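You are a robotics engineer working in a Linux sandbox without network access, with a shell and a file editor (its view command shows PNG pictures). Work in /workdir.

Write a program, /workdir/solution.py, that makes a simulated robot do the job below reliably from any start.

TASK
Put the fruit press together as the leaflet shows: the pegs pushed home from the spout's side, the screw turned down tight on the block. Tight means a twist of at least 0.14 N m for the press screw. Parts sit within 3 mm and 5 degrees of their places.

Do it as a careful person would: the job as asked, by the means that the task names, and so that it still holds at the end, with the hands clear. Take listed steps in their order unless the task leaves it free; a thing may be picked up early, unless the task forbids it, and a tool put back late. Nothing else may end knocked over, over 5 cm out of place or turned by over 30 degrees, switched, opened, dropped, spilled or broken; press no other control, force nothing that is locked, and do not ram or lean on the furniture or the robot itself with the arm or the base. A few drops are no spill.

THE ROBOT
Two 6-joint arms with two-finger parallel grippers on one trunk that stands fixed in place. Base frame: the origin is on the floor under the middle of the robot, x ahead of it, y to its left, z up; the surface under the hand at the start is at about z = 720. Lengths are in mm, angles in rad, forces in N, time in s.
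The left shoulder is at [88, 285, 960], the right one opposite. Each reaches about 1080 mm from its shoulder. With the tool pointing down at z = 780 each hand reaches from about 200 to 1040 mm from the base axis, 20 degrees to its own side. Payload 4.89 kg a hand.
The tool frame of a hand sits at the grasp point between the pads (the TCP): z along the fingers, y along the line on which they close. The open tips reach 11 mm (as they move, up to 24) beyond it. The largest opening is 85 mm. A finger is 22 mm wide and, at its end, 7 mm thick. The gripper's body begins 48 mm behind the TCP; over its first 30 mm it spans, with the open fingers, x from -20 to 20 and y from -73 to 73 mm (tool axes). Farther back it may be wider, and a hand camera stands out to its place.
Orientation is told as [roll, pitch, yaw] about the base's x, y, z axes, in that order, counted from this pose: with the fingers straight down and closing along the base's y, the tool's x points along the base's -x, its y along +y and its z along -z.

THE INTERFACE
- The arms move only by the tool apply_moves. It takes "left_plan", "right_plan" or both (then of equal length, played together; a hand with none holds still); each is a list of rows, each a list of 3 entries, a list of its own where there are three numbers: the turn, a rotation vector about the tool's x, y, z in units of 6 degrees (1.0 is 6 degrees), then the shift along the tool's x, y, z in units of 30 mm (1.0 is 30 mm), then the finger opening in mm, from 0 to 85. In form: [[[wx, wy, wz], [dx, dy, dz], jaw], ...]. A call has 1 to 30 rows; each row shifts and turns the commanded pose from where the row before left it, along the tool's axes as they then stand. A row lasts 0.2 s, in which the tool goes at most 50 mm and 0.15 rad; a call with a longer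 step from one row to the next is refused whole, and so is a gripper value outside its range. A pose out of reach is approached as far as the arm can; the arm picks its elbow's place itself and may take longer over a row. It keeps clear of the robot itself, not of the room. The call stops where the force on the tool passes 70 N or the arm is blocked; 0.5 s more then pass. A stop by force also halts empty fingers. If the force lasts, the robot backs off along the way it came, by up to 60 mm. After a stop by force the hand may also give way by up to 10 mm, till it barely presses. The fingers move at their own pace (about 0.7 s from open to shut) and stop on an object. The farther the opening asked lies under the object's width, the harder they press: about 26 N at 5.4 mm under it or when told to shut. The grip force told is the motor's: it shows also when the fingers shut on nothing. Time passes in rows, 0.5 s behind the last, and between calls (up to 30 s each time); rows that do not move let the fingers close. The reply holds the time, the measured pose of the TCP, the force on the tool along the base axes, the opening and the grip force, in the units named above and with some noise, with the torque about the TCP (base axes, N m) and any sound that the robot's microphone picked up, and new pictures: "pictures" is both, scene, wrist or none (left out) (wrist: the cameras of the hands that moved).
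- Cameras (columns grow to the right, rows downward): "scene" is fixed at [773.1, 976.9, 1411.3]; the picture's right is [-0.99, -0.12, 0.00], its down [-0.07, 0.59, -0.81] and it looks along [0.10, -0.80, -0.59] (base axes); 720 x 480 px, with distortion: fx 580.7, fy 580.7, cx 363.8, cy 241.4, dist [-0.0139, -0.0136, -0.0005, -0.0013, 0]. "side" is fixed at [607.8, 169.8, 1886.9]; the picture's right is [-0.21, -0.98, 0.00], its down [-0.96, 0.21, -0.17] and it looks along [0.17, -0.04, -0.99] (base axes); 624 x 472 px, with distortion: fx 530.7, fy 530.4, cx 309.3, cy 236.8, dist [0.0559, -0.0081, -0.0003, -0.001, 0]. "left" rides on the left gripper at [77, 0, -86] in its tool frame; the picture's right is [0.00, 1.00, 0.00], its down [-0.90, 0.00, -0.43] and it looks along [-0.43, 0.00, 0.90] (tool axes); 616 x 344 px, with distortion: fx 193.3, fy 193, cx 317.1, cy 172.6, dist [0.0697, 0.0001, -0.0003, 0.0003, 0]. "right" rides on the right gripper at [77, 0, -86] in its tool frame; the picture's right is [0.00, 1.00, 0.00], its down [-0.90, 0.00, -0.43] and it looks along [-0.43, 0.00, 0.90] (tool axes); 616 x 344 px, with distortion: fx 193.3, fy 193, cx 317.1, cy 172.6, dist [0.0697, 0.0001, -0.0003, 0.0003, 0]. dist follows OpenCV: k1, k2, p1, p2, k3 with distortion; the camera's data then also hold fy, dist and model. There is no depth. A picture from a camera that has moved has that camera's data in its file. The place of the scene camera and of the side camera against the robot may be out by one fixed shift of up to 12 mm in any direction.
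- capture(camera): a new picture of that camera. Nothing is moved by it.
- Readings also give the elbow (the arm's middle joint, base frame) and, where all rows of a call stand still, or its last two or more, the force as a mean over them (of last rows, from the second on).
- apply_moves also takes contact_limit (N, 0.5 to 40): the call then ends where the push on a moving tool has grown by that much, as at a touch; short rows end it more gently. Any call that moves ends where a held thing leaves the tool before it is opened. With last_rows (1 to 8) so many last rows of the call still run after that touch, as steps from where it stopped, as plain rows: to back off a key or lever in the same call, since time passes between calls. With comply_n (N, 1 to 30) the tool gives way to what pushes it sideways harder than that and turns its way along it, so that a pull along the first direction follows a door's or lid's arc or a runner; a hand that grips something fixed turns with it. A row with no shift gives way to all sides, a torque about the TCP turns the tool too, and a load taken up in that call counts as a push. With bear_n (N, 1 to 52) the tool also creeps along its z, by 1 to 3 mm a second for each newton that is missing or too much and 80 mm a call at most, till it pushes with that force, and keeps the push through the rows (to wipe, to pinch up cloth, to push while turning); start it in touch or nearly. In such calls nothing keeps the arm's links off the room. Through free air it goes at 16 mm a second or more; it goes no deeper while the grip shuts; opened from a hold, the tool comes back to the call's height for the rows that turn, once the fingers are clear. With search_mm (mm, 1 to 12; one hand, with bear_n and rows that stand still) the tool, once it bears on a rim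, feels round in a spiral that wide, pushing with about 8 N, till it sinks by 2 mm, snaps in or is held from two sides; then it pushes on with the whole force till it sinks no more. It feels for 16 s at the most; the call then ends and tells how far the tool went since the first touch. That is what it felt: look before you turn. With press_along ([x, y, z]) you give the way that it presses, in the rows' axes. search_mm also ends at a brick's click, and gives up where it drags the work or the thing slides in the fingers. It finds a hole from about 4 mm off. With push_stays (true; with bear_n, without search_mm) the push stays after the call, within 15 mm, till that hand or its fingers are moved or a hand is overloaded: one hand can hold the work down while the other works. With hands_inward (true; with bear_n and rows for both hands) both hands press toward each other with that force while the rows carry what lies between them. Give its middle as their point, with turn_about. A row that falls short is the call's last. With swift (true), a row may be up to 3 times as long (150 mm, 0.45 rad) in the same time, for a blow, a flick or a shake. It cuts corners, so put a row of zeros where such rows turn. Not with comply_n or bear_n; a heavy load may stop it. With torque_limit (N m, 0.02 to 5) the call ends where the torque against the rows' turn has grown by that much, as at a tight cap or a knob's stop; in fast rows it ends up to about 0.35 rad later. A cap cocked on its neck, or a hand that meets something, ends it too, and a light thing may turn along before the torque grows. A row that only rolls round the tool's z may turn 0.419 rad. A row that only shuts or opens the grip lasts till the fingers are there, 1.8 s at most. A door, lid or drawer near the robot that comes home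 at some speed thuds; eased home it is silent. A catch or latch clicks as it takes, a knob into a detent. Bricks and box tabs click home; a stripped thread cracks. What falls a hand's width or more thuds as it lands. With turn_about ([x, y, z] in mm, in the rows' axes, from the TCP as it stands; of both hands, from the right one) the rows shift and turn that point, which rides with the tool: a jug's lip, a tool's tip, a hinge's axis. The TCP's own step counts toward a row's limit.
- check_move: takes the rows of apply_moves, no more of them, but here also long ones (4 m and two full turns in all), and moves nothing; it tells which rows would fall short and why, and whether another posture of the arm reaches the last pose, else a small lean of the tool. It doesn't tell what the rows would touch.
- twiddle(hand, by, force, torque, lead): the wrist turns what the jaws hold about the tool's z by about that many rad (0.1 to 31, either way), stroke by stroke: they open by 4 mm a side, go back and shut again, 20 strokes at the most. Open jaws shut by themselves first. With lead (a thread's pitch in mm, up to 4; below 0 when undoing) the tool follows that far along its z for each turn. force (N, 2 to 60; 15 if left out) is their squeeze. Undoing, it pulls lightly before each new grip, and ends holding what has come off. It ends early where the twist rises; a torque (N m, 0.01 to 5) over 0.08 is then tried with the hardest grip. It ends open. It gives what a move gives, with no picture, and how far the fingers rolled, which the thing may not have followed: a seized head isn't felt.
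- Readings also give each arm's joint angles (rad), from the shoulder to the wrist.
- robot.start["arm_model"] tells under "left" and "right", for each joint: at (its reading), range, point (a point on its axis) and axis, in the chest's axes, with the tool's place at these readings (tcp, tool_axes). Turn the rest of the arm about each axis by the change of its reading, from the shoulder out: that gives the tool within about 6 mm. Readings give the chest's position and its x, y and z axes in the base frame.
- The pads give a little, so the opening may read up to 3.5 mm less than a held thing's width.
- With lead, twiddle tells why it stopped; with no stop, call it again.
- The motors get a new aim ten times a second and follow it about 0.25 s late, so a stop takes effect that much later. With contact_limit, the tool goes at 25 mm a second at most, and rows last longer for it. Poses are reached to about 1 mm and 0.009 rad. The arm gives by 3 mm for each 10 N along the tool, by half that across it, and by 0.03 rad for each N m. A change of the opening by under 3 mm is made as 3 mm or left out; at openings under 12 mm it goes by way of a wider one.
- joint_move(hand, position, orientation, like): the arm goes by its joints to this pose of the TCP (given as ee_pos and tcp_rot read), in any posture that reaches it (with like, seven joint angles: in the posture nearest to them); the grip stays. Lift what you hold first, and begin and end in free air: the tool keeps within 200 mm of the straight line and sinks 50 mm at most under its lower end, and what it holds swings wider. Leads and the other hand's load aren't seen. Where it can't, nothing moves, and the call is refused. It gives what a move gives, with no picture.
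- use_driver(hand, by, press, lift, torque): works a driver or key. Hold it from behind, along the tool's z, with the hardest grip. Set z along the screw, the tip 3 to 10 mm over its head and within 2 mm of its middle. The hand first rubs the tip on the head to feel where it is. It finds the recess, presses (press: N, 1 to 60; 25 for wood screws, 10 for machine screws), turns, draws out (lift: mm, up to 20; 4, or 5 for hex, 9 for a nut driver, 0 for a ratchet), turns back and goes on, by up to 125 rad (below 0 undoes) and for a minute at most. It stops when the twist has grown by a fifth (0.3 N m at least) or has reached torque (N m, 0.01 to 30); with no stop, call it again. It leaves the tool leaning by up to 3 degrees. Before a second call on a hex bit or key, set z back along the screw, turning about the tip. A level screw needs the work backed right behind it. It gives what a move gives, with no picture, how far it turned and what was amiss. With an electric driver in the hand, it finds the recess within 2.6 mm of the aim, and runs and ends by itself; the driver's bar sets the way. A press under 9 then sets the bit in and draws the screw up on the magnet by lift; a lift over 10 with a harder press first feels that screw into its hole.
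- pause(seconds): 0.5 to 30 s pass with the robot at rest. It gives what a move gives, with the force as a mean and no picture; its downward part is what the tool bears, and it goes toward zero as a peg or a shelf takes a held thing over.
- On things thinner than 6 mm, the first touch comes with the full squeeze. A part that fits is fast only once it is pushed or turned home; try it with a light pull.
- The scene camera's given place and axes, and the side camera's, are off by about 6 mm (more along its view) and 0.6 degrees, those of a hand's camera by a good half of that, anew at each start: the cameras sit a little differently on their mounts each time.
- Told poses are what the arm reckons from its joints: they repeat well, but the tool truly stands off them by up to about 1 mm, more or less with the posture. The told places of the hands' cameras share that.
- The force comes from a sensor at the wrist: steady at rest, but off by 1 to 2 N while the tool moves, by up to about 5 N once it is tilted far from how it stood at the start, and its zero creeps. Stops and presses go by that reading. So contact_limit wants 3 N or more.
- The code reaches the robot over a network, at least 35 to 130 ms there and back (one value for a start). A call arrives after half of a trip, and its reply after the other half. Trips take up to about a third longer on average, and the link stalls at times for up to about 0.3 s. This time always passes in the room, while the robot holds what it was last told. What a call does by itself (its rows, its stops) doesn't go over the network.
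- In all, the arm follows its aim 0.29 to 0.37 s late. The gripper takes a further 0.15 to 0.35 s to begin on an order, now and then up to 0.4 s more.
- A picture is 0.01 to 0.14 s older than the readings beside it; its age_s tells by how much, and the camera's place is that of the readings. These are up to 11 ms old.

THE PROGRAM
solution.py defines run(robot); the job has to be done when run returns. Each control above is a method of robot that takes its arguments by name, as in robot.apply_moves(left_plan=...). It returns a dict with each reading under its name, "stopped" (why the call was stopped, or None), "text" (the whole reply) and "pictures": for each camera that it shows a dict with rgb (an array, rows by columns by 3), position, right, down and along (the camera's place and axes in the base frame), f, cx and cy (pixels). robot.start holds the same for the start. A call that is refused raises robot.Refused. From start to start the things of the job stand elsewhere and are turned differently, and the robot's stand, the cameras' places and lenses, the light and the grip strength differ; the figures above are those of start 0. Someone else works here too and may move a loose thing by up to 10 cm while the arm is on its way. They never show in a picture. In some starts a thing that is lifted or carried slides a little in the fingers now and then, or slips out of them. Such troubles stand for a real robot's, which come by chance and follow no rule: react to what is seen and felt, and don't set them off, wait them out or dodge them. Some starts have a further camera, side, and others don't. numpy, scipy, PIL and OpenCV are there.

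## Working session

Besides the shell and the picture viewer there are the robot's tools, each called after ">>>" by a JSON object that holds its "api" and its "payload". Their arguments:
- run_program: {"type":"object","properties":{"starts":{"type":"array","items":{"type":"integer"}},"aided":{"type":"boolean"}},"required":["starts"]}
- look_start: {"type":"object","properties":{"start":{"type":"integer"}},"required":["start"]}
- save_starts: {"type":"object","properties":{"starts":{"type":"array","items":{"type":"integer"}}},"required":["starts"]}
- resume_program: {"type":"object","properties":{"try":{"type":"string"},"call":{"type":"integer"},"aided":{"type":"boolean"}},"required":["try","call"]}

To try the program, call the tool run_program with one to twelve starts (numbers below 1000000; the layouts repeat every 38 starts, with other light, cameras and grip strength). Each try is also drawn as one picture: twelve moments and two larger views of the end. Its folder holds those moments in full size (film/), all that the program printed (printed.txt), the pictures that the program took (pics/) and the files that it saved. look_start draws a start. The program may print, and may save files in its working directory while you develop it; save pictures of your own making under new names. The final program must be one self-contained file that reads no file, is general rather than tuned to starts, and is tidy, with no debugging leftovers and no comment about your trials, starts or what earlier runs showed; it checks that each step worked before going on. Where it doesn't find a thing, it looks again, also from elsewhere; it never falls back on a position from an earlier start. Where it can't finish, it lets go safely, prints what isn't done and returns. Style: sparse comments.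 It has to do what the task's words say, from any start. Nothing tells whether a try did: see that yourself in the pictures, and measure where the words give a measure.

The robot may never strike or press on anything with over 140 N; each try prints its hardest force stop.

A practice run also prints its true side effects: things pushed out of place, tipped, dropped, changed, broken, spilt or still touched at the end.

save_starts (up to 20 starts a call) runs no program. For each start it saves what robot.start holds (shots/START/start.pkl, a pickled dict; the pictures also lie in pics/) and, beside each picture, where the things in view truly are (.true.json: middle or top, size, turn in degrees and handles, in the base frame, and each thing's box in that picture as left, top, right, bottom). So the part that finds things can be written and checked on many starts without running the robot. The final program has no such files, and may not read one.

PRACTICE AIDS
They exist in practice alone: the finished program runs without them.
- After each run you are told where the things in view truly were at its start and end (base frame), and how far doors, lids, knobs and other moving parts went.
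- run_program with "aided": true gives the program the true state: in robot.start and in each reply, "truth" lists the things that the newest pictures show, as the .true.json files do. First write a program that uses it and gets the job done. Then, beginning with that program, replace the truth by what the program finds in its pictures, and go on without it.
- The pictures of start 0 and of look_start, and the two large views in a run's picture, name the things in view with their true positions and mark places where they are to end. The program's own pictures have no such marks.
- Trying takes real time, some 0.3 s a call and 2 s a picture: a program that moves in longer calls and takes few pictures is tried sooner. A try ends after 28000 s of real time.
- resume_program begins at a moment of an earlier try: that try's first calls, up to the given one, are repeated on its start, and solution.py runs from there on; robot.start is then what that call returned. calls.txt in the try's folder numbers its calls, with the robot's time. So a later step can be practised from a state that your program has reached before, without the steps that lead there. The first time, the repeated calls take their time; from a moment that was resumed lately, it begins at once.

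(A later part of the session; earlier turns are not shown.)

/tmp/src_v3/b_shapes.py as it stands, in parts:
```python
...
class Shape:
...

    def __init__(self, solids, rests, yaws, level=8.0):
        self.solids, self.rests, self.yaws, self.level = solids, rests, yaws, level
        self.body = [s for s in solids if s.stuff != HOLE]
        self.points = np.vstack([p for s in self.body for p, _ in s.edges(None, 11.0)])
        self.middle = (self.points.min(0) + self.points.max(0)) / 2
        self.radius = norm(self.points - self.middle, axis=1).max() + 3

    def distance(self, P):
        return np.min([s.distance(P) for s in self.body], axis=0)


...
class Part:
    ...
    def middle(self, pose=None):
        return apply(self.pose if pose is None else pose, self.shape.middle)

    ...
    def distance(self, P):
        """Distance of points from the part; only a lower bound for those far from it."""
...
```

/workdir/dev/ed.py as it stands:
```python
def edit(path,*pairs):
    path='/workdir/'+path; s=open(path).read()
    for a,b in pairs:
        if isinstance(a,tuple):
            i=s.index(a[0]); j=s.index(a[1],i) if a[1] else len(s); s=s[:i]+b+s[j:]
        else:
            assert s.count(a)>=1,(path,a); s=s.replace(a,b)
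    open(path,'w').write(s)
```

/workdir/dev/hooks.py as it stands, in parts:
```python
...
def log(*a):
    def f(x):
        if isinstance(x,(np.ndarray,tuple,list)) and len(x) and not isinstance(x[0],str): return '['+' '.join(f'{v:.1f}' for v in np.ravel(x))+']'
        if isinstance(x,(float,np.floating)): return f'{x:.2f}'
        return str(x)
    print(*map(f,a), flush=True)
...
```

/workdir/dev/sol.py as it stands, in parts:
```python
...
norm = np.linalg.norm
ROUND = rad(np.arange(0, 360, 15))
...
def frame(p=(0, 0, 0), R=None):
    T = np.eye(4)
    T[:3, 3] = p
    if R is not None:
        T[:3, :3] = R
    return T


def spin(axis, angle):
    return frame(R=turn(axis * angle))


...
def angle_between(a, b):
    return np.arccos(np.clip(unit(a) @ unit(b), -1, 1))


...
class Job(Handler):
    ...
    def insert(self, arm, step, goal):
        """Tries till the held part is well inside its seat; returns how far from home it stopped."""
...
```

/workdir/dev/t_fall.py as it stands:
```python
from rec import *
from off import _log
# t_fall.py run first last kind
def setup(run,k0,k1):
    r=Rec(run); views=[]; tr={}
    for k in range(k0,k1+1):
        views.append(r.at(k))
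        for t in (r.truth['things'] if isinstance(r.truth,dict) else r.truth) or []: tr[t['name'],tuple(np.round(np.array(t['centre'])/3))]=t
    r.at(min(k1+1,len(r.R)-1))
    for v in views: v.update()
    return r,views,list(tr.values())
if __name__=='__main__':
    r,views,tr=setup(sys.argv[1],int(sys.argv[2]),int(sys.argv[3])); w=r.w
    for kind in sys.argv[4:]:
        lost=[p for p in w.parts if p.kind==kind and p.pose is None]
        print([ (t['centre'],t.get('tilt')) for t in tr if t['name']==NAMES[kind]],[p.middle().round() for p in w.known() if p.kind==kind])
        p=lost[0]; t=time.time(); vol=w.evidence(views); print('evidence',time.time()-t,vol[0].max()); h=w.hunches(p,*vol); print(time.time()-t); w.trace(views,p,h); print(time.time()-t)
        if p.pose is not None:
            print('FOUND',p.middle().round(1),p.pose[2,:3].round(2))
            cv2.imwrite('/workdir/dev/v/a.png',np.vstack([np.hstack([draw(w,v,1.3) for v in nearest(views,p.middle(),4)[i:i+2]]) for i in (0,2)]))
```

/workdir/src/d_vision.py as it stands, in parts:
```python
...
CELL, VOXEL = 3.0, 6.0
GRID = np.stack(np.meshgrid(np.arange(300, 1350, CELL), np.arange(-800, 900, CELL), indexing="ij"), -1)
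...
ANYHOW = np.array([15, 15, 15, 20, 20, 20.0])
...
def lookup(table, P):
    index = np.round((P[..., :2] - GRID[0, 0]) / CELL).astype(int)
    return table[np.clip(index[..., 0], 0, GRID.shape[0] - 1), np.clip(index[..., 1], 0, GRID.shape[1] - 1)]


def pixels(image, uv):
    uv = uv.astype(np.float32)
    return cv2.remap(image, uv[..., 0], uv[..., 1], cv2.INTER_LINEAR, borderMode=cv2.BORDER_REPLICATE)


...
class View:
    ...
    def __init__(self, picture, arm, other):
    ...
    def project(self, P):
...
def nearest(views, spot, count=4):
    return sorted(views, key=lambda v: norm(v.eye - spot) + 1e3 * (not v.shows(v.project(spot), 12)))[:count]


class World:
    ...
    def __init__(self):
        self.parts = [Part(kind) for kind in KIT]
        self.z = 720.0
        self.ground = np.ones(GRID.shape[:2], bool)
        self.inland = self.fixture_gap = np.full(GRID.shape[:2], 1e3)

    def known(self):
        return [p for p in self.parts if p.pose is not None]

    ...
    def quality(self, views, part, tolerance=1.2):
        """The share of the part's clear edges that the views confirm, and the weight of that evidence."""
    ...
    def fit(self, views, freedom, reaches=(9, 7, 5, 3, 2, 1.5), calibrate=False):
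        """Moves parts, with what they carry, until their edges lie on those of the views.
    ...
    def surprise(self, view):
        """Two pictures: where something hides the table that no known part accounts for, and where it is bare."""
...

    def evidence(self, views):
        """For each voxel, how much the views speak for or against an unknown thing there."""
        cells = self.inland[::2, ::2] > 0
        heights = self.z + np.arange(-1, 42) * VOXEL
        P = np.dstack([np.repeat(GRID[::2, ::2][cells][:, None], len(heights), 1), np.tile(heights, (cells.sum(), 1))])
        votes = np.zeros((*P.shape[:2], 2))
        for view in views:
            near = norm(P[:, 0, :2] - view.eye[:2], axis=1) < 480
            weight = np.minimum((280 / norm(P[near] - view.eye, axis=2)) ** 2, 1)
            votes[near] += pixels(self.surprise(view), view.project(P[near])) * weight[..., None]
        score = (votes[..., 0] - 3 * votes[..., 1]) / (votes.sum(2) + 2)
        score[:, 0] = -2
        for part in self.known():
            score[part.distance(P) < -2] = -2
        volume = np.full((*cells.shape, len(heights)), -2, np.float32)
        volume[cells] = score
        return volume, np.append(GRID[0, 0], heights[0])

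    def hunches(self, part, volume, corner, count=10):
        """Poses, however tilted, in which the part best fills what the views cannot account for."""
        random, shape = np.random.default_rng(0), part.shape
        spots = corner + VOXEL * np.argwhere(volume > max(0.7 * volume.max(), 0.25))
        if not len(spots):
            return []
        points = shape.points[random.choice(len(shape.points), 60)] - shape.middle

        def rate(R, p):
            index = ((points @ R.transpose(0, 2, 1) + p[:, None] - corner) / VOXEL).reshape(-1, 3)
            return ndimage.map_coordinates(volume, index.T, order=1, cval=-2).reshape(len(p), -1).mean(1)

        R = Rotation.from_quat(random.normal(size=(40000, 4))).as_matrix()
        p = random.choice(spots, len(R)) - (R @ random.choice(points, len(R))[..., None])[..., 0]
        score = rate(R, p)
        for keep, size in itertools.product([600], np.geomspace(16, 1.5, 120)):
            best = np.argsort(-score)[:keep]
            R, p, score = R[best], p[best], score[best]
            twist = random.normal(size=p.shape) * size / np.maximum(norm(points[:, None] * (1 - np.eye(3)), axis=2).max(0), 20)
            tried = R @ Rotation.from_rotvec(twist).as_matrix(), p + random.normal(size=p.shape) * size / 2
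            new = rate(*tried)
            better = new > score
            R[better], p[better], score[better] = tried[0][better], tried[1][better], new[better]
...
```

View /workdir/dev/v/a.png

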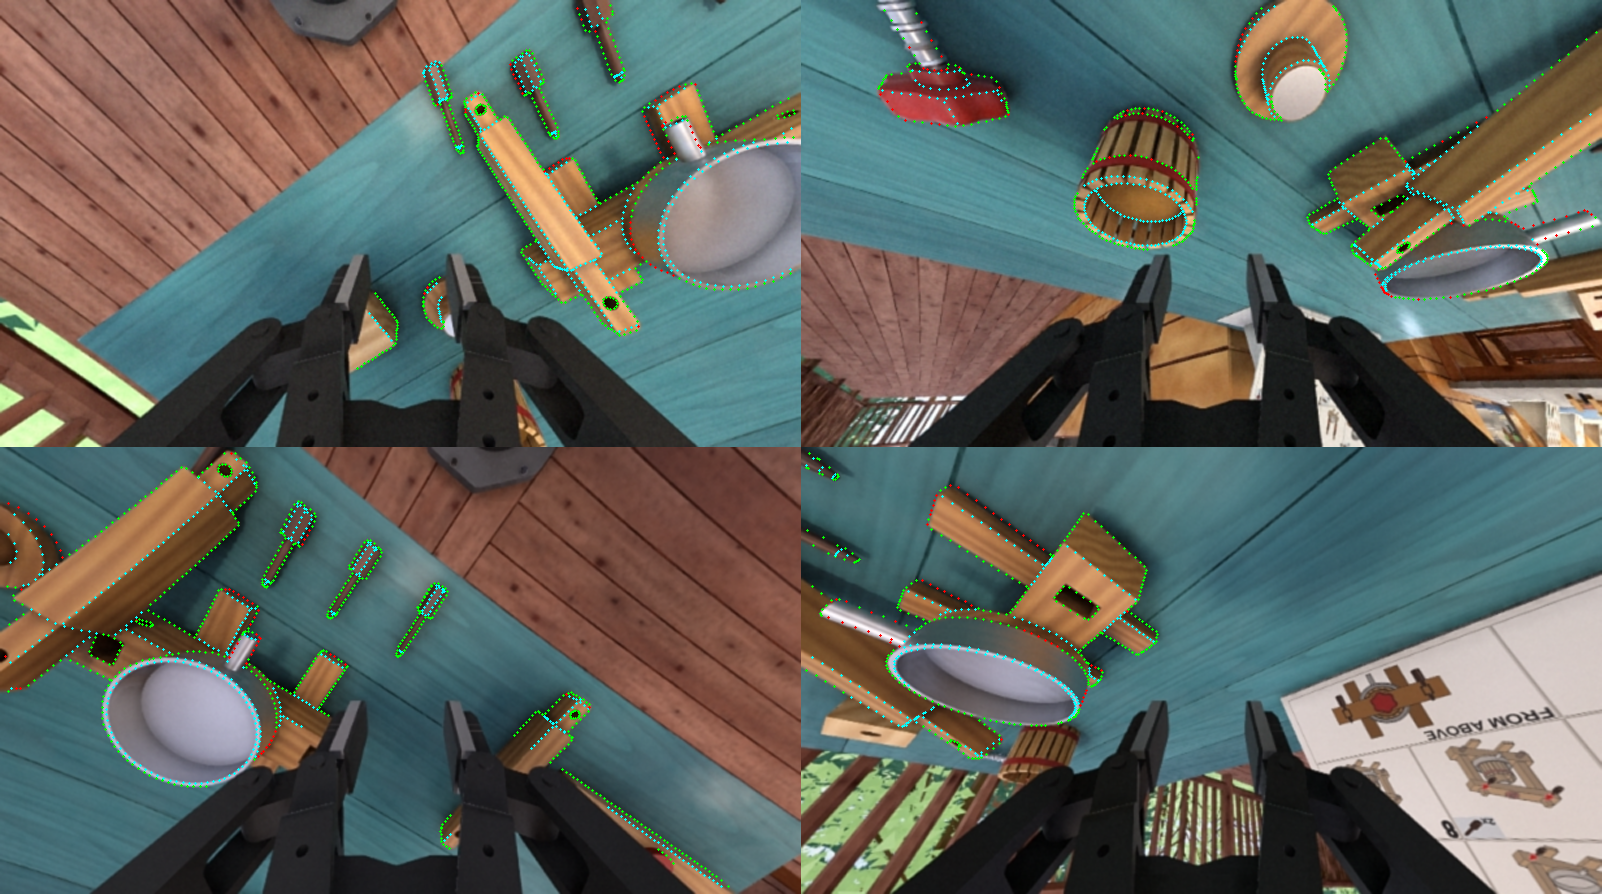

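```bash
cd /workdir/dev; export OMP_NUM_THREADS=1; for a in "80 34 47 post" "85 16 29 post" "90 39 52 post" "102 49 62 post" "88 115 128 basket" "94 215 228 peg"; do echo == $a; python3 t_fall.py 017_start$a | grep -vE "^[0-9]|evid" | cut -c1-150 | awk '/hunch/{if(++h>3)next} {print}'; cp v/a.png v/f_${a%% *}.png; done
```

```text
== 80 34 47 post
[([868.0, 104.0, 835.0], 0), ([784.0, 359.0, 738.0], 90)] [array([784., 359., 739.])]
    hunch post [828.6  160.04 879.81] 0.25075746
    hunch post [858.   136.17 870.24] 0.25017875
    hunch post [816.41  64.   881.25] 0.24984275
    traced [829.44 160.03 879.16] [ 0.71 -0.05  0.7 ] 0.25 30.26
    traced [859.6  133.73 869.27] [ 0.53  0.18 -0.83] 0.13 31.66
    traced [816.74  66.88 879.65] [ 0.32 -0.64  0.7 ] 0.13 24.44
    traced [868.7  133.52 867.28] [ 0.54  0.12 -0.83] 0.06 30.62
    traced [870.25 127.93 858.72] [-0.47 -0.13 -0.87] 0.1 26.92
    traced [832.82 159.64 880.37] [ 0.69 -0.08  0.72] 0.2 28.35
    traced [870.22 127.84 859.23] [-0.45 -0.16 -0.88] 0.09 26.49
    traced [865.   129.08 861.38] [-0.48 -0.01 -0.88] 0.14 27.23
    traced [828.63 153.38 876.03] [0.68 0.07 0.73] 0.25 29.5
    traced [818.36  65.47 879.99] [ 0.27 -0.64  0.72] 0.07 26.66
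trace post 0.45
== 85 16 29 post
[([738.0, 286.0, 737.0], 94), ([765.0, 430.0, 738.0], 90)] [array([765., 430., 738.])]
    hunch post [735.64 283.96 738.19] 0.47223386
    hunch post [733.15 283.82 739.1 ] 0.46299505
    hunch post [719.77 283.5  737.21] 0.41952923
    traced [737.05 285.18 736.87] [ 0.36 -0.93 -0.05] 0.53 44.16
    traced [736.99 286.7  737.62] [-0.4  -0.91 -0.06] 0.6 44.29
    traced [717.19 281.59 737.62] [-1.    0.01  0.06] 0.63 44.23
    traced [717.13 281.38 737.61] [-1.    0.04  0.06] 0.59 43.39
    traced [734.78 289.13 737.07] [ 0.76  0.65 -0.02] 0.35 40.91
    traced [736.64 286.82 737.76] [ 0.41 -0.91  0.05] 0.48 44.41
    traced [685.74 274.7  739.19] [ 1.   -0.07  0.04] 0.3 46.01
    traced [1106.86  226.06  782.72] [ 0.89 -0.17  0.43] 0.19 18.23
    traced [1047.01  232.24  811.19] [-0.85  0.4   0.36] 0.05 17.14
    traced [1039.9   235.67  815.99] [-0.87  0.35  0.34] 0.06 17.89
trace post 0.63
FOUND [717.2 281.6 737.6] [-1.    0.01  0.06]
== 90 39 52 post
[([714.0, 220.0, 758.0], 74), ([733.0, 356.0, 738.0], 90)] [array([734., 356., 738.])]
    hunch post [712.93 220.04 757.84] 0.3966867
    hunch post [720.   221.08 757.84] 0.3833543
    hunch post [711.85 219.47 762.98] 0.3830099
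    traced [713.65 220.39 759.38] [0.32 0.91 0.27] 0.48 46.75
    traced [714.26 220.21 758.15] [-0.95 -0.13  0.28] 0.88 45.76
    traced [713.04 220.62 761.34] [-0.91  0.33  0.25] 0.59 42.4
    traced [714.14 220.4  757.74] [ 0.31 -0.91  0.27] 0.66 48.22
    traced [712.7  218.55 763.09] [-0.79 -0.56 -0.24] 0.43 43.38
    traced [654.44 178.57 827.67] [ 0.33 -0.45  0.83] 0.13 38.52
    traced [713.96 219.96 758.34] [ 0.96 -0.05 -0.27] 0.72 45.45
    traced [713.82 219.94 758.3 ] [ 0.96 -0.05 -0.27] 0.72 45.35
    traced [656.66 180.67 833.46] [ 0.4  -0.46  0.79] 0.09 37.91
    traced [654.73 178.26 826.28] [ 0.36 -0.41  0.84] 0.15 39.19
trace post 0.88
FOUND [714.3 220.2 758.2] [-0.95 -0.13  0.28]
== 102 49 62 post
[([699.0, 52.0, 784.0], 61), ([787.0, -8.0, 853.0], 0)] [array([787.,  -9., 855.])]
    hunch post [698.66  50.19 785.7 ] 0.5595749
    hunch post [698.8   49.37 787.46] 0.5543259
    hunch post [697.69  48.7  784.03] 0.5259469
    traced [698.93  51.29 785.22] [ 0.01 -0.87  0.49] 0.94 52.81
    traced [698.93  51.29 785.22] [ 0.01 -0.87  0.49] 0.94 52.81
    traced [698.92  51.28 785.22] [-0.01  0.87  0.49] 0.95 52.81
    traced [698.93  51.28 785.22] [ 0.01 -0.87  0.49] 0.94 52.81
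    traced [698.97  51.32 785.26] [-0.01 -0.87  0.49] 0.94 52.93
    traced [698.31  50.31 784.57] [-0.01 -0.87 -0.49] 0.59 53.1
    traced [699.34  51.28 785.33] [0.15 0.85 0.5 ] 0.63 52.12
    traced [698.93  51.28 785.22] [-0.01  0.87  0.49] 0.95 52.81
    traced [696.61  47.77 782.85] [-0.01 -0.87 -0.49] 0.6 52.64
    traced [698.95  51.31 785.23] [-0.01  0.87  0.49] 0.94 52.87
trace post 0.95
FOUND [698.9  51.3 785.2] [-0.01  0.87  0.49]
== 88 115 128 basket
[([1100.0, -160.0, 763.0], 90)] []
    hunch basket [1092.6  -158.3   766.82] 0.25425902
    hunch basket [1093.65 -159.24  766.88] 0.25047028
    hunch basket [1093.93 -159.18  769.32] 0.24857159
    traced [1092.6  -158.3   766.82] [-0.98  0.15  0.1 ] 0.0 0.0
    traced [1093.65 -159.24  766.88] [-0.96  0.29 -0.  ] 0.0 0.0
    traced [1093.93 -159.18  769.32] [-0.99 -0.04  0.13] 0.0 0.0
    traced [1097.26 -159.92  766.36] [-0.99 -0.07  0.08] 0.0 0.0
    traced [1088.   -171.47  774.3 ] [-0.98  0.15  0.12] 0.4 15.2
    traced [1098.23 -159.91  765.36] [-0.49  0.87 -0.01] 0.0 0.0
    traced [1097.59 -160.78  768.5 ] [-0.97 -0.22  0.09] 0.0 0.0
    traced [1097.05 -161.2   764.55] [-0.59  0.81 -0.05] 0.0 0.0
    traced [1100.47 -159.15  766.23] [-0.07 -0.99  0.1 ] 0.0 0.0
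    traced [1097.84 -159.32  767.91] [-0.96  0.22  0.15] 0.0 0.0
trace basket 0.45
== 94 215 228 peg
[([767.0, 52.0, 944.0], 92), ([766.0, -131.0, 755.0], 92), ([740.0, -61.0, 736.0], 101), ([766.0, 53.0, 755.0], 92)] [array([766.,  52., 944.]), array
    hunch peg [919.87 466.83 844.43] 0.31054205
    hunch peg [930.62 473.37 836.6 ] 0.3096155
    hunch peg [935.44 479.34 833.8 ] 0.30740863
    traced [915.28 467.32 845.56] [ 0.46 -0.57  0.68] 0.25 8.74
    traced [926.7  474.99 841.06] [ 0.46  0.79 -0.4 ] 0.15 5.29
    traced [934.84 483.48 833.48] [ 0.47  0.84 -0.27] 0.12 6.45
    traced [935.94 484.17 832.2 ] [ 0.39  0.83 -0.39] 0.28 9.79
    traced [932.66 480.47 837.95] [0.47 0.5  0.73] 0.14 6.06
    traced [936.94 485.63 830.39] [ 0.42  0.41 -0.81] 0.34 8.61
    traced [939.49 484.13 829.67] [-0.51 -0.09 -0.86] 0.21 6.25
    traced [946.48 493.46 824.64] [ 0.41  0.44 -0.8 ] 0.25 9.93
    traced [943.24 490.02 825.47] [ 0.58 -0.78 -0.22] 0.05 11.15
    traced [937.56 483.89 836.59] [ 0.43 -0.62 -0.66] 0.11 5.02
trace peg 0.45
```

```bash
cd /workdir && python3 - <<'EOF'
import sys; sys.path.insert(0,'/workdir/dev')
from ed import edit
edit('src/d_vision.py',(("    def evidence(self, views):",None),
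'''    def evidence(self, views):
        """For each voxel, how much the views speak for an unknown thing there, and how near a support is."""
        cells = self.inland[::2, ::2] > 0
        heights = self.z + np.arange(-1, 42) * VOXEL
        P = np.dstack([np.repeat(GRID[::2, ::2][cells][:, None], len(heights), 1), np.tile(heights, (cells.sum(), 1))])
        votes = np.zeros((*P.shape[:2], 2))
        for view in views:
            near = norm(P[:, 0, :2] - view.eye[:2], axis=1) < 520
            if near.any():
                weight = np.minimum((280 / norm(P[near] - view.eye, axis=2)) ** 2, 1)
                votes[near] += pixels(self.surprise(view), view.project(P[near])) * weight[..., None]
        score = (votes[..., 0] - 3 * votes[..., 1]) / (votes.sum(2) + 2) * (lookup(self.fixture_gap, P) > 20)
        support = np.min([P[..., 2] - self.z] + [part.distance(P) for part in self.known()], axis=0)
        volume = np.full((2, *cells.shape, len(heights)), -2, np.float32)
        volume[:, cells] = np.where(support < -2, -1, score), support
        return volume

    def hunches(self, views, part, count=8):
        """Poses, however tilted, in which the part best fills what the views cannot account for."""
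        random, shape = np.random.default_rng(0), part.shape
        (score, support), corner = self.evidence(views), np.append(GRID[0, 0], self.z - VOXEL)
        spots = corner + VOXEL * np.argwhere((score > 0.2) & (support < shape.radius))
        if not len(spots):
            return []
        points = shape.points[random.choice(len(shape.points), 80)] - shape.middle
        levers = np.maximum(norm(points[:, None] * (1 - np.eye(3)), axis=2).max(0), 20)

        def rate(R, p):
            index = ((points @ R.transpose(0, 2, 1) + p[:, None] - corner) / VOXEL).transpose(2, 0, 1)
            filled, loose = (ndimage.map_coordinates(volume, index, order=1, cval=-2) for volume in (score, support))
            return filled.mean(1) - np.maximum(loose.min(1) - 3, 0) / 50

        R = Rotation.from_quat(random.normal(size=(30000, 4))).as_matrix()
        p = random.choice(spots, len(R)) - (R @ random.choice(points, len(R))[..., None])[..., 0]
        best = np.argsort(-rate(R, p))[:700]
        R, p = R[best], p[best]
        rating = rate(R, p)
        for size in np.geomspace(16, 1.5, 200):
            twist, shift = random.normal(size=(2, *p.shape)) * size
            tried = R @ Rotation.from_rotvec(twist / levers).as_matrix(), p + shift / 2
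            new = rate(*tried)
            better = new > rating
            R[better], p[better], rating[better] = tried[0][better], tried[1][better], new[better]
        chosen = []
        for k in np.argsort(-rating)[:(rating > 0.08).sum()]:
            if all(norm(p[k] - p[j]) > 15 or angle_between(R[k] @ shape.axis, R[j] @ shape.axis) > 0.3 for j in chosen):
                chosen.append(k)
        for k in chosen[:3]:
            log("    hunch", part.kind, p[k], R[k] @ shape.axis * 10, rating[k])
        return [frame(p[k] - R[k] @ shape.middle, R[k]) for k in chosen[:count]]

    def trace(self, views, part, poses):
        """Fits the part freely from each of the poses, then rolled and reversed, and keeps the best fit."""
        def fitted(pose):
            part.pose = pose
            near = nearest(views, part.middle(), 6)
            for reaches in ((9, 7, 5, 4), (5, 3, 2, 1.5)):
                self.fit(near, {part: ANYHOW}, reaches)
            score, weight = self.quality(near, part)
            return score * min(weight / 10, 1), part.pose

        shape = part.shape
        score, pose = max(map(fitted, poses), key=lambda entry: entry[0])
        log("    traced", part.middle(pose), pose[2, :3] * 10, score)
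        turns = [frame(shape.middle) @ spin(Y, flip) @ spin(shape.axis, roll) @ frame(-shape.middle)
                 for flip in (0, np.pi) for roll in (ROUND[::2] if shape.yaws else [0])]
        score, pose = max([(score, pose)] + [fitted(pose @ T) for T in turns], key=lambda entry: entry[0])
        log("  trace", part.kind, part.middle(pose), pose[2, :3] * 10, score)
        part.pose = pose if score > 0.6 else None
'''))
edit('src/b_shapes.py',
("""    def __init__(self, solids, rests, yaws, level=8.0):
        self.solids, self.rests, self.yaws, self.level = solids, rests, yaws, level
""","""    def __init__(self, solids, rests, yaws, level=8.0):
        self.solids, self.rests, self.yaws, self.level = solids, rests, yaws, level
"""),
("""        self.radius = norm(self.points - self.middle, axis=1).max() + 3
""","""        self.radius = norm(self.points - self.middle, axis=1).max() + 3
        self.axis = np.eye(3)[np.ptp(self.points, axis=0).argmax()] if yaws else Z
"""))
edit('dev/t_fall.py',("vol=w.evidence(views); print('evidence',time.time()-t,vol[0].max()); h=w.hunches(p,*vol);","h=w.hunches(views,p);"))
EOF
dev/build.sh dev/hooks.py dev/run1.py; cd dev; export OMP_NUM_THREADS=1; for a in "80 34 47 post" "81 20 33 post" "85 16 29 post" "90 39 52 post" "102 49 62 post" "88 115 128 basket" "94 215 228 peg"; do echo == $a; python3 t_fall.py 017_start$a | cut -c1-150 ; cp v/a.png v/f_${a%% *}.png; done
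```

```text
== 80 34 47 post
[([868.0, 104.0, 835.0], 0), ([784.0, 359.0, 738.0], 90)] [array([784., 359., 739.])]
    hunch post [814.57  62.32 879.76] [-5.7  -4.21  7.05] 0.2618023
    hunch post [823.33  77.83 878.78] [-5.7  -2.97  7.66] 0.24297814
    hunch post [934.85  83.83 880.86] [ 7.25 -2.05  6.58] 0.2368675
3.194899082183838
    traced [848.18  98.82 837.2 ] [1.86 0.89 9.79] 0.32
  trace post [848.18  98.82 837.2 ] [1.86 0.89 9.79] 0.32
8.16683578491211
== 81 20 33 post
[([718.0, -57.0, 773.0], 67), ([713.0, 325.0, 738.0], 90)] [array([713., 326., 737.])]
    hunch post [719.45 -58.68 770.54] [-9.2   0.36 -3.91] 0.37621817
    hunch post [719.96 -56.8  771.  ] [ 9.25 -0.49  3.76] 0.37051734
    hunch post [718.53 -26.57 816.86] [5.43 2.62 7.97] 0.2725613
3.8863914012908936
    traced [718.65 -57.22 772.86] [0.21 9.24 3.83] 0.94
  trace post [718.65 -57.22 772.86] [0.21 9.24 3.83] 0.94
8.012323379516602
FOUND [718.6 -57.2 772.9] [0.02 0.92 0.38]
== 85 16 29 post
[([738.0, 286.0, 737.0], 94), ([765.0, 430.0, 738.0], 90)] [array([765., 430., 738.])]
    hunch post [718.12 283.31 734.71] [-9.86 -1.69 -0.12] 0.43364763
    hunch post [685.02 275.9  741.28] [-9.88 -1.5   0.44] 0.34906644
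    hunch post [781.54 218.57 793.18] [ 1.24 -7.86  6.05] 0.26797777
2.8894436359405518
    traced [717.12 281.59 737.64] [-9.98  0.08  0.6 ] 0.63
  trace post [717.12 281.59 737.64] [-9.98  0.08  0.6 ] 0.63
6.044973850250244
FOUND [717.1 281.6 737.6] [-1.    0.01  0.06]
== 90 39 52 post
[([714.0, 220.0, 758.0], 74), ([733.0, 356.0, 738.0], 90)] [array([734., 356., 738.])]
    hunch post [715.23 221.3  759.63] [9.52 1.41 2.72] 0.41792113
    hunch post [712.5  219.32 761.76] [-9.52 -1.47 -2.69] 0.33540803
    hunch post [655.43 177.02 826.28] [-3.05 -3.9   8.69] 0.32695144
2.9981489181518555
    traced [714.15 220.55 758.45] [-8.77 -3.83  2.91] 0.55
  trace post [714.14 219.97 758.41] [-9.61 -0.45  2.74] 0.94
6.89365291595459
FOUND [714.1 220.  758.4] [-0.96 -0.04  0.27]
== 102 49 62 post
[([699.0, 52.0, 784.0], 61), ([787.0, -8.0, 853.0], 0)] [array([787.,  -9., 855.])]
    hunch post [698.55  50.78 785.32] [4.79 7.27 4.91] 0.52601874
    hunch post [697.9   47.59 785.94] [-4.89 -7.19 -4.94] 0.5004885
    hunch post [704.92  62.53 776.05] [5.43 7.68 3.4 ] 0.37375504
2.807114601135254
    traced [698.93  51.28 785.22] [-0.07  8.72  4.9 ] 0.94
  trace post [698.95  51.34 785.26] [0.   8.72 4.9 ] 0.95
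8.431665420532227
FOUND [698.9  51.3 785.3] [0.   0.87 0.49]
== 88 115 128 basket
[([1100.0, -160.0, 763.0], 90)] []
    hunch basket [1098.42 -160.05  764.74] [ 8.04 -5.89  0.78] 0.30343908
    hunch basket [1099.32 -159.25  763.23] [-8.24  5.67  0.11] 0.29367083
    hunch basket [1097.2  -155.34  767.34] [2.99 4.43 8.45] 0.27936053
2.755263566970825
    traced [1104.32 -159.11  761.33] [ 1.19 -9.93  0.19] 0.64
  trace basket [1104.32 -159.11  761.33] [ 1.19 -9.93  0.19] 0.64
2.8135218620300293
FOUND [1104.3 -159.1  761.3] [ 0.12 -0.99  0.02]
== 94 215 228 peg
[([767.0, 52.0, 944.0], 92), ([766.0, -131.0, 755.0], 92), ([740.0, -61.0, 736.0], 101), ([766.0, 53.0, 755.0], 92)] [array([766.,  52., 944.]), array
    hunch peg [739.31 -20.98 746.76] [-0.54 -8.35 -5.48] 0.28702575
    hunch peg [736.67 -14.24 749.32] [1.1  8.3  5.47] 0.28572574
    hunch peg [744.16  16.34 774.17] [1.64 7.94 5.86] 0.27218768
2.7383291721343994
    traced [733.05 -14.66 751.54] [4.23 1.44 8.95] 0.58
  trace peg [733.1  -14.68 751.61] [4.22 2.16 8.8 ] 0.6
5.281061172485352
FOUND [733.1 -14.7 751.6] [0.42 0.22 0.88]
```

```bash
cd /workdir/dev; cat > t_show.py <<'EOF'
from t_fall import *
r,views,tr=setup(sys.argv[1],int(sys.argv[2]),int(sys.argv[3])); w=r.w; spot=np.array(eval(sys.argv[4]),float); H=int(sys.argv[5])
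ims=[]
for v in nearest(views,spot,6):
    u=np.round(v.project(spot)).astype(int); s=w.surprise(v)
    a=np.clip(v.image*1.3,0,255).astype(np.uint8)[:,:,::-1]; b=np.dstack([s[...,1]*120,s[...,1]*0,s[...,0]*255]).astype(np.uint8)
    ims.append(np.vstack([cv2.resize(cv2.getRectSubPix(np.ascontiguousarray(x),(2*H,2*H),(float(u[0]),float(u[1]))),(260,260),interpolation=cv2.INTER_CUBIC) for x in (a,b)]))
cv2.imwrite('v/a.png',np.hstack(ims))
EOF
export OMP_NUM_THREADS=1; python3 t_show.py 017_start94 215 228 "(740,-61,736)" 60; cp v/a.png v/b.png;  python3 t_show.py 017_start80 34 47 "(868,104,835)" 130; python3 -c "
import cv2,numpy as np
cv2.imwrite('v/a.png',np.vstack([cv2.imread('v/b.png'),cv2.imread('v/a.png')]))"
```

```text
(no output)
```

View /workdir/dev/v/a.png

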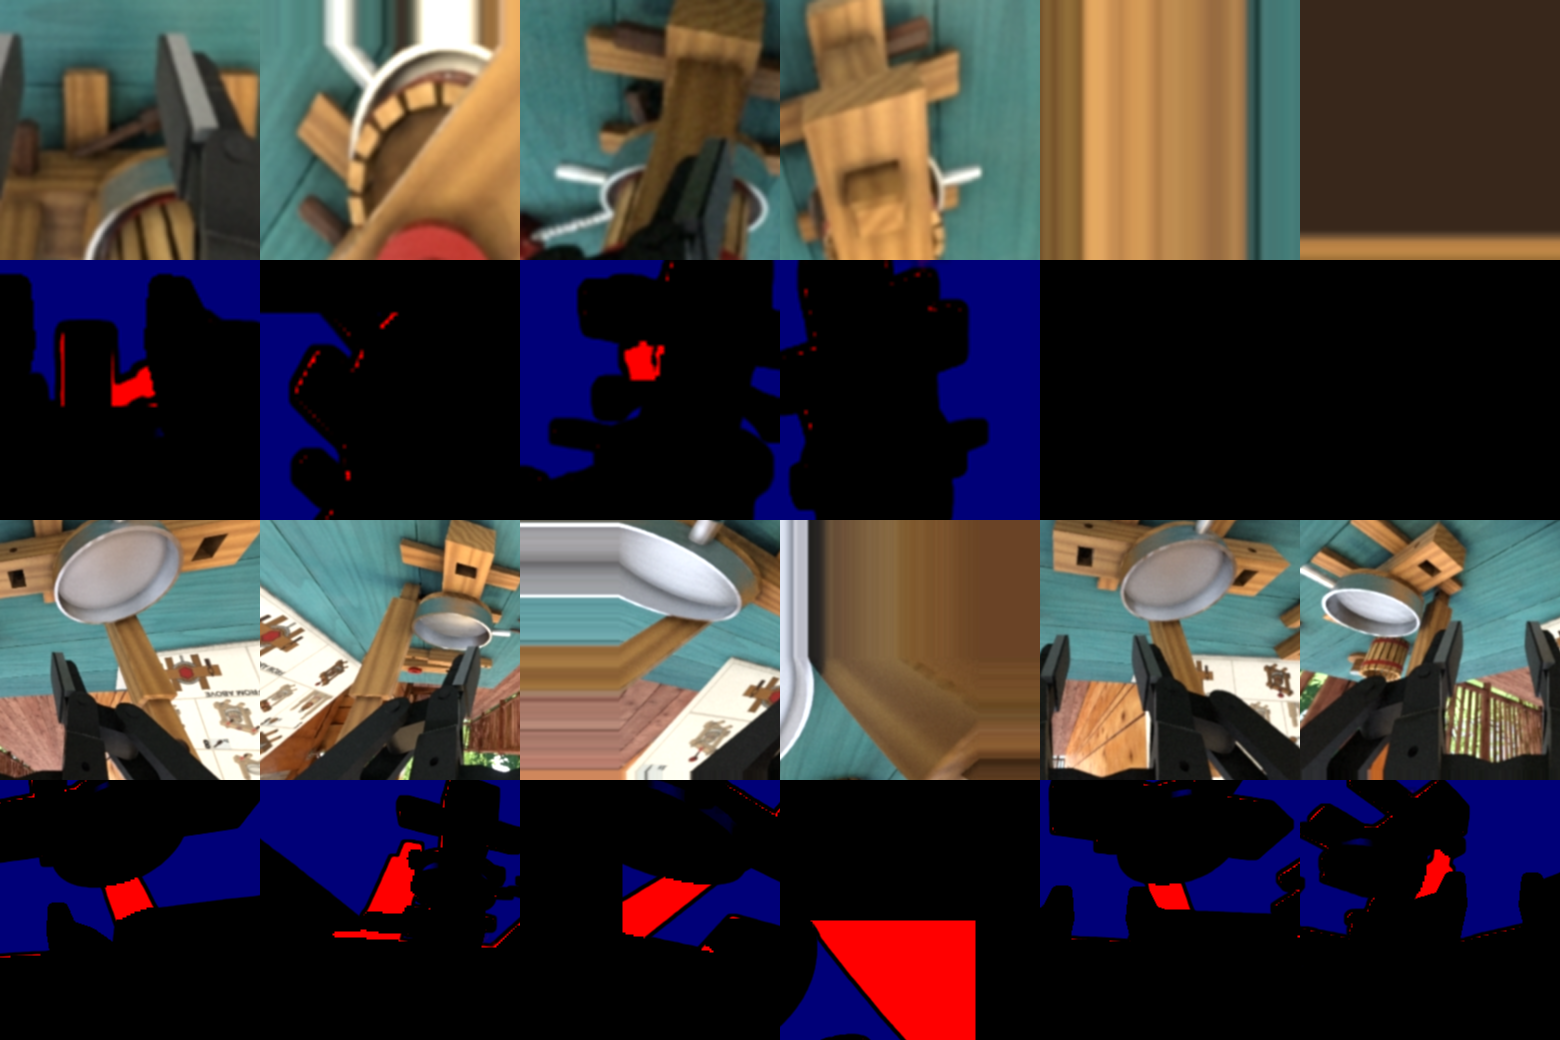

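```bash
cd /workdir && python3 - <<'EOF'
import sys; sys.path.insert(0,'/workdir/dev')
from ed import edit
edit('src/d_vision.py',
('''for an unknown thing there, and how near a support is."""''','''for an unknown thing there, and how far it would fall."""'''),
(("        support = np.min([P[..., 2]","        return volume"),
'''        room = np.min([P[..., 2] - self.z] + [part.distance(P) for part in self.known()], axis=0)
        floor = np.maximum.accumulate(np.where(room < 2, heights, -np.inf), axis=1)
        volume = np.full((2, *cells.shape, len(heights)), -2, np.float32)
        volume[:, cells] = np.where(room < -2, -1, score), heights - floor
'''),
("(score, support), corner","(score, fall), corner"),("(support < shape.radius)","(fall < shape.radius)"),("for volume in (score, support)","for volume in (score, fall)"),
("np.maximum(loose.min(1) - 3, 0) / 50","np.maximum(loose.min(1) - 3, 0) / 50 - (p[:, 2] - self.z) / 2000"),
(("        shape = part.shape\n        score, pose = max(map(fitted","        log(\"  trace\""),
'''        shape = part.shape
        rolls = [spin(shape.axis, roll) for roll in ROUND[2::2] if shape.yaws]
        ends = [frame(shape.axis * shift) @ spin(Y, flip) for shift in (0, -20, 20) for flip in (0, np.pi)]
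        score, pose = max(map(fitted, poses), key=lambda entry: entry[0])
        for turns in (ends, rolls, ends):
            fits = [fitted(pose @ frame(shape.middle) @ T @ frame(-shape.middle)) for T in turns]
            score, pose = max([(score, pose)] + fits, key=lambda entry: entry[0])
'''),
("then rolled and reversed","then reversed and rolled"),
)
EOF
dev/build.sh dev/hooks.py dev/run1.py; cd dev; export OMP_NUM_THREADS=1; for a in "80 34 47 post" "85 16 29 post" "90 39 52 post" "94 215 228 peg" "94 215 256 peg"; do echo == $a; python3 t_fall.py 017_start$a | cut -c1-150 ; cp v/a.png v/f_${a%% *}.png; done
```

```text
== 80 34 47 post
[([868.0, 104.0, 835.0], 0), ([784.0, 359.0, 738.0], 90)] [array([784., 359., 739.])]
    hunch post [862.2  111.99 837.34] [-0.88  1.02  9.91] 0.17
    hunch post [848.62 104.03 836.04] [-2.18 -0.28  9.76] 0.17
    hunch post [817.3   61.64 880.53] [-5.21 -4.39  7.32] 0.17
2.7010889053344727
  trace post [867.85 104.91 835.93] [-0.04 -0.01 10.  ] 0.91
6.52791428565979
FOUND [867.8 104.9 835.9] [-0. -0.  1.]
== 85 16 29 post
[([738.0, 286.0, 737.0], 94), ([765.0, 430.0, 738.0], 90)] [array([765., 430., 738.])]
    hunch post [738.21 285.83 736.18] [ 9.8   1.84 -0.71] 0.46
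    hunch post [710.3  282.1  737.59] [-9.82 -1.86  0.32] 0.43
    hunch post [684.44 276.85 740.45] [-9.69 -2.47 -0.06] 0.34
2.9468328952789307
  trace post [737.81 285.77 736.49] [-9.98  0.01 -0.59] 0.95
6.155464172363281
FOUND [737.8 285.8 736.5] [-1.    0.   -0.06]
== 90 39 52 post
[([714.0, 220.0, 758.0], 74), ([733.0, 356.0, 738.0], 90)] [array([734., 356., 738.])]
    hunch post [714.43 220.6  758.87] [9.5  1.59 2.68] 0.39
    hunch post [713.44 220.4  760.77] [-9.52 -1.33 -2.74] 0.31
    hunch post [729.37 223.4  757.62] [9.68 1.67 1.87] 0.31
3.248579263687134
  trace post [714.15 219.97 758.41] [-9.61 -0.45  2.74] 0.95
8.355465650558472
FOUND [714.1 220.  758.4] [-0.96 -0.04  0.27]
== 94 215 228 peg
[([767.0, 52.0, 944.0], 92), ([766.0, -131.0, 755.0], 92), ([740.0, -61.0, 736.0], 101), ([766.0, 53.0, 755.0], 92)] [array([766.,  52., 944.]), array
    hunch peg [739.17 -19.43 746.81] [-0.41 -8.41 -5.4 ] 0.27
    hunch peg [736.9  -13.11 748.66] [1.06 8.28 5.51] 0.27
    hunch peg [998.26 540.58 758.56] [ 0.05  4.11 -9.12] 0.25
3.841765880584717
  trace peg [733.86 -14.44 750.34] [4.7  5.66 6.77] 0.65
7.203091144561768
FOUND [733.9 -14.4 750.3] [0.47 0.57 0.68]
== 94 215 256 peg
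[([767.0, 52.0, 944.0], 92), ([766.0, -131.0, 755.0], 92), ([740.0, -61.0, 736.0], 101), ([766.0, 53.0, 755.0], 92)] [array([765.,  52., 944.]), arrayTraceback (most recent call last):
  File "/workdir/dev/t_fall.py", line 17, in <module>
    p=lost[0]; t=time.time(); h=w.hunches(views,p); print(time.time()-t); w.trace(views,p,h); print(time.time()-t)
      ~~~~^^^
IndexError: list index out of range
```

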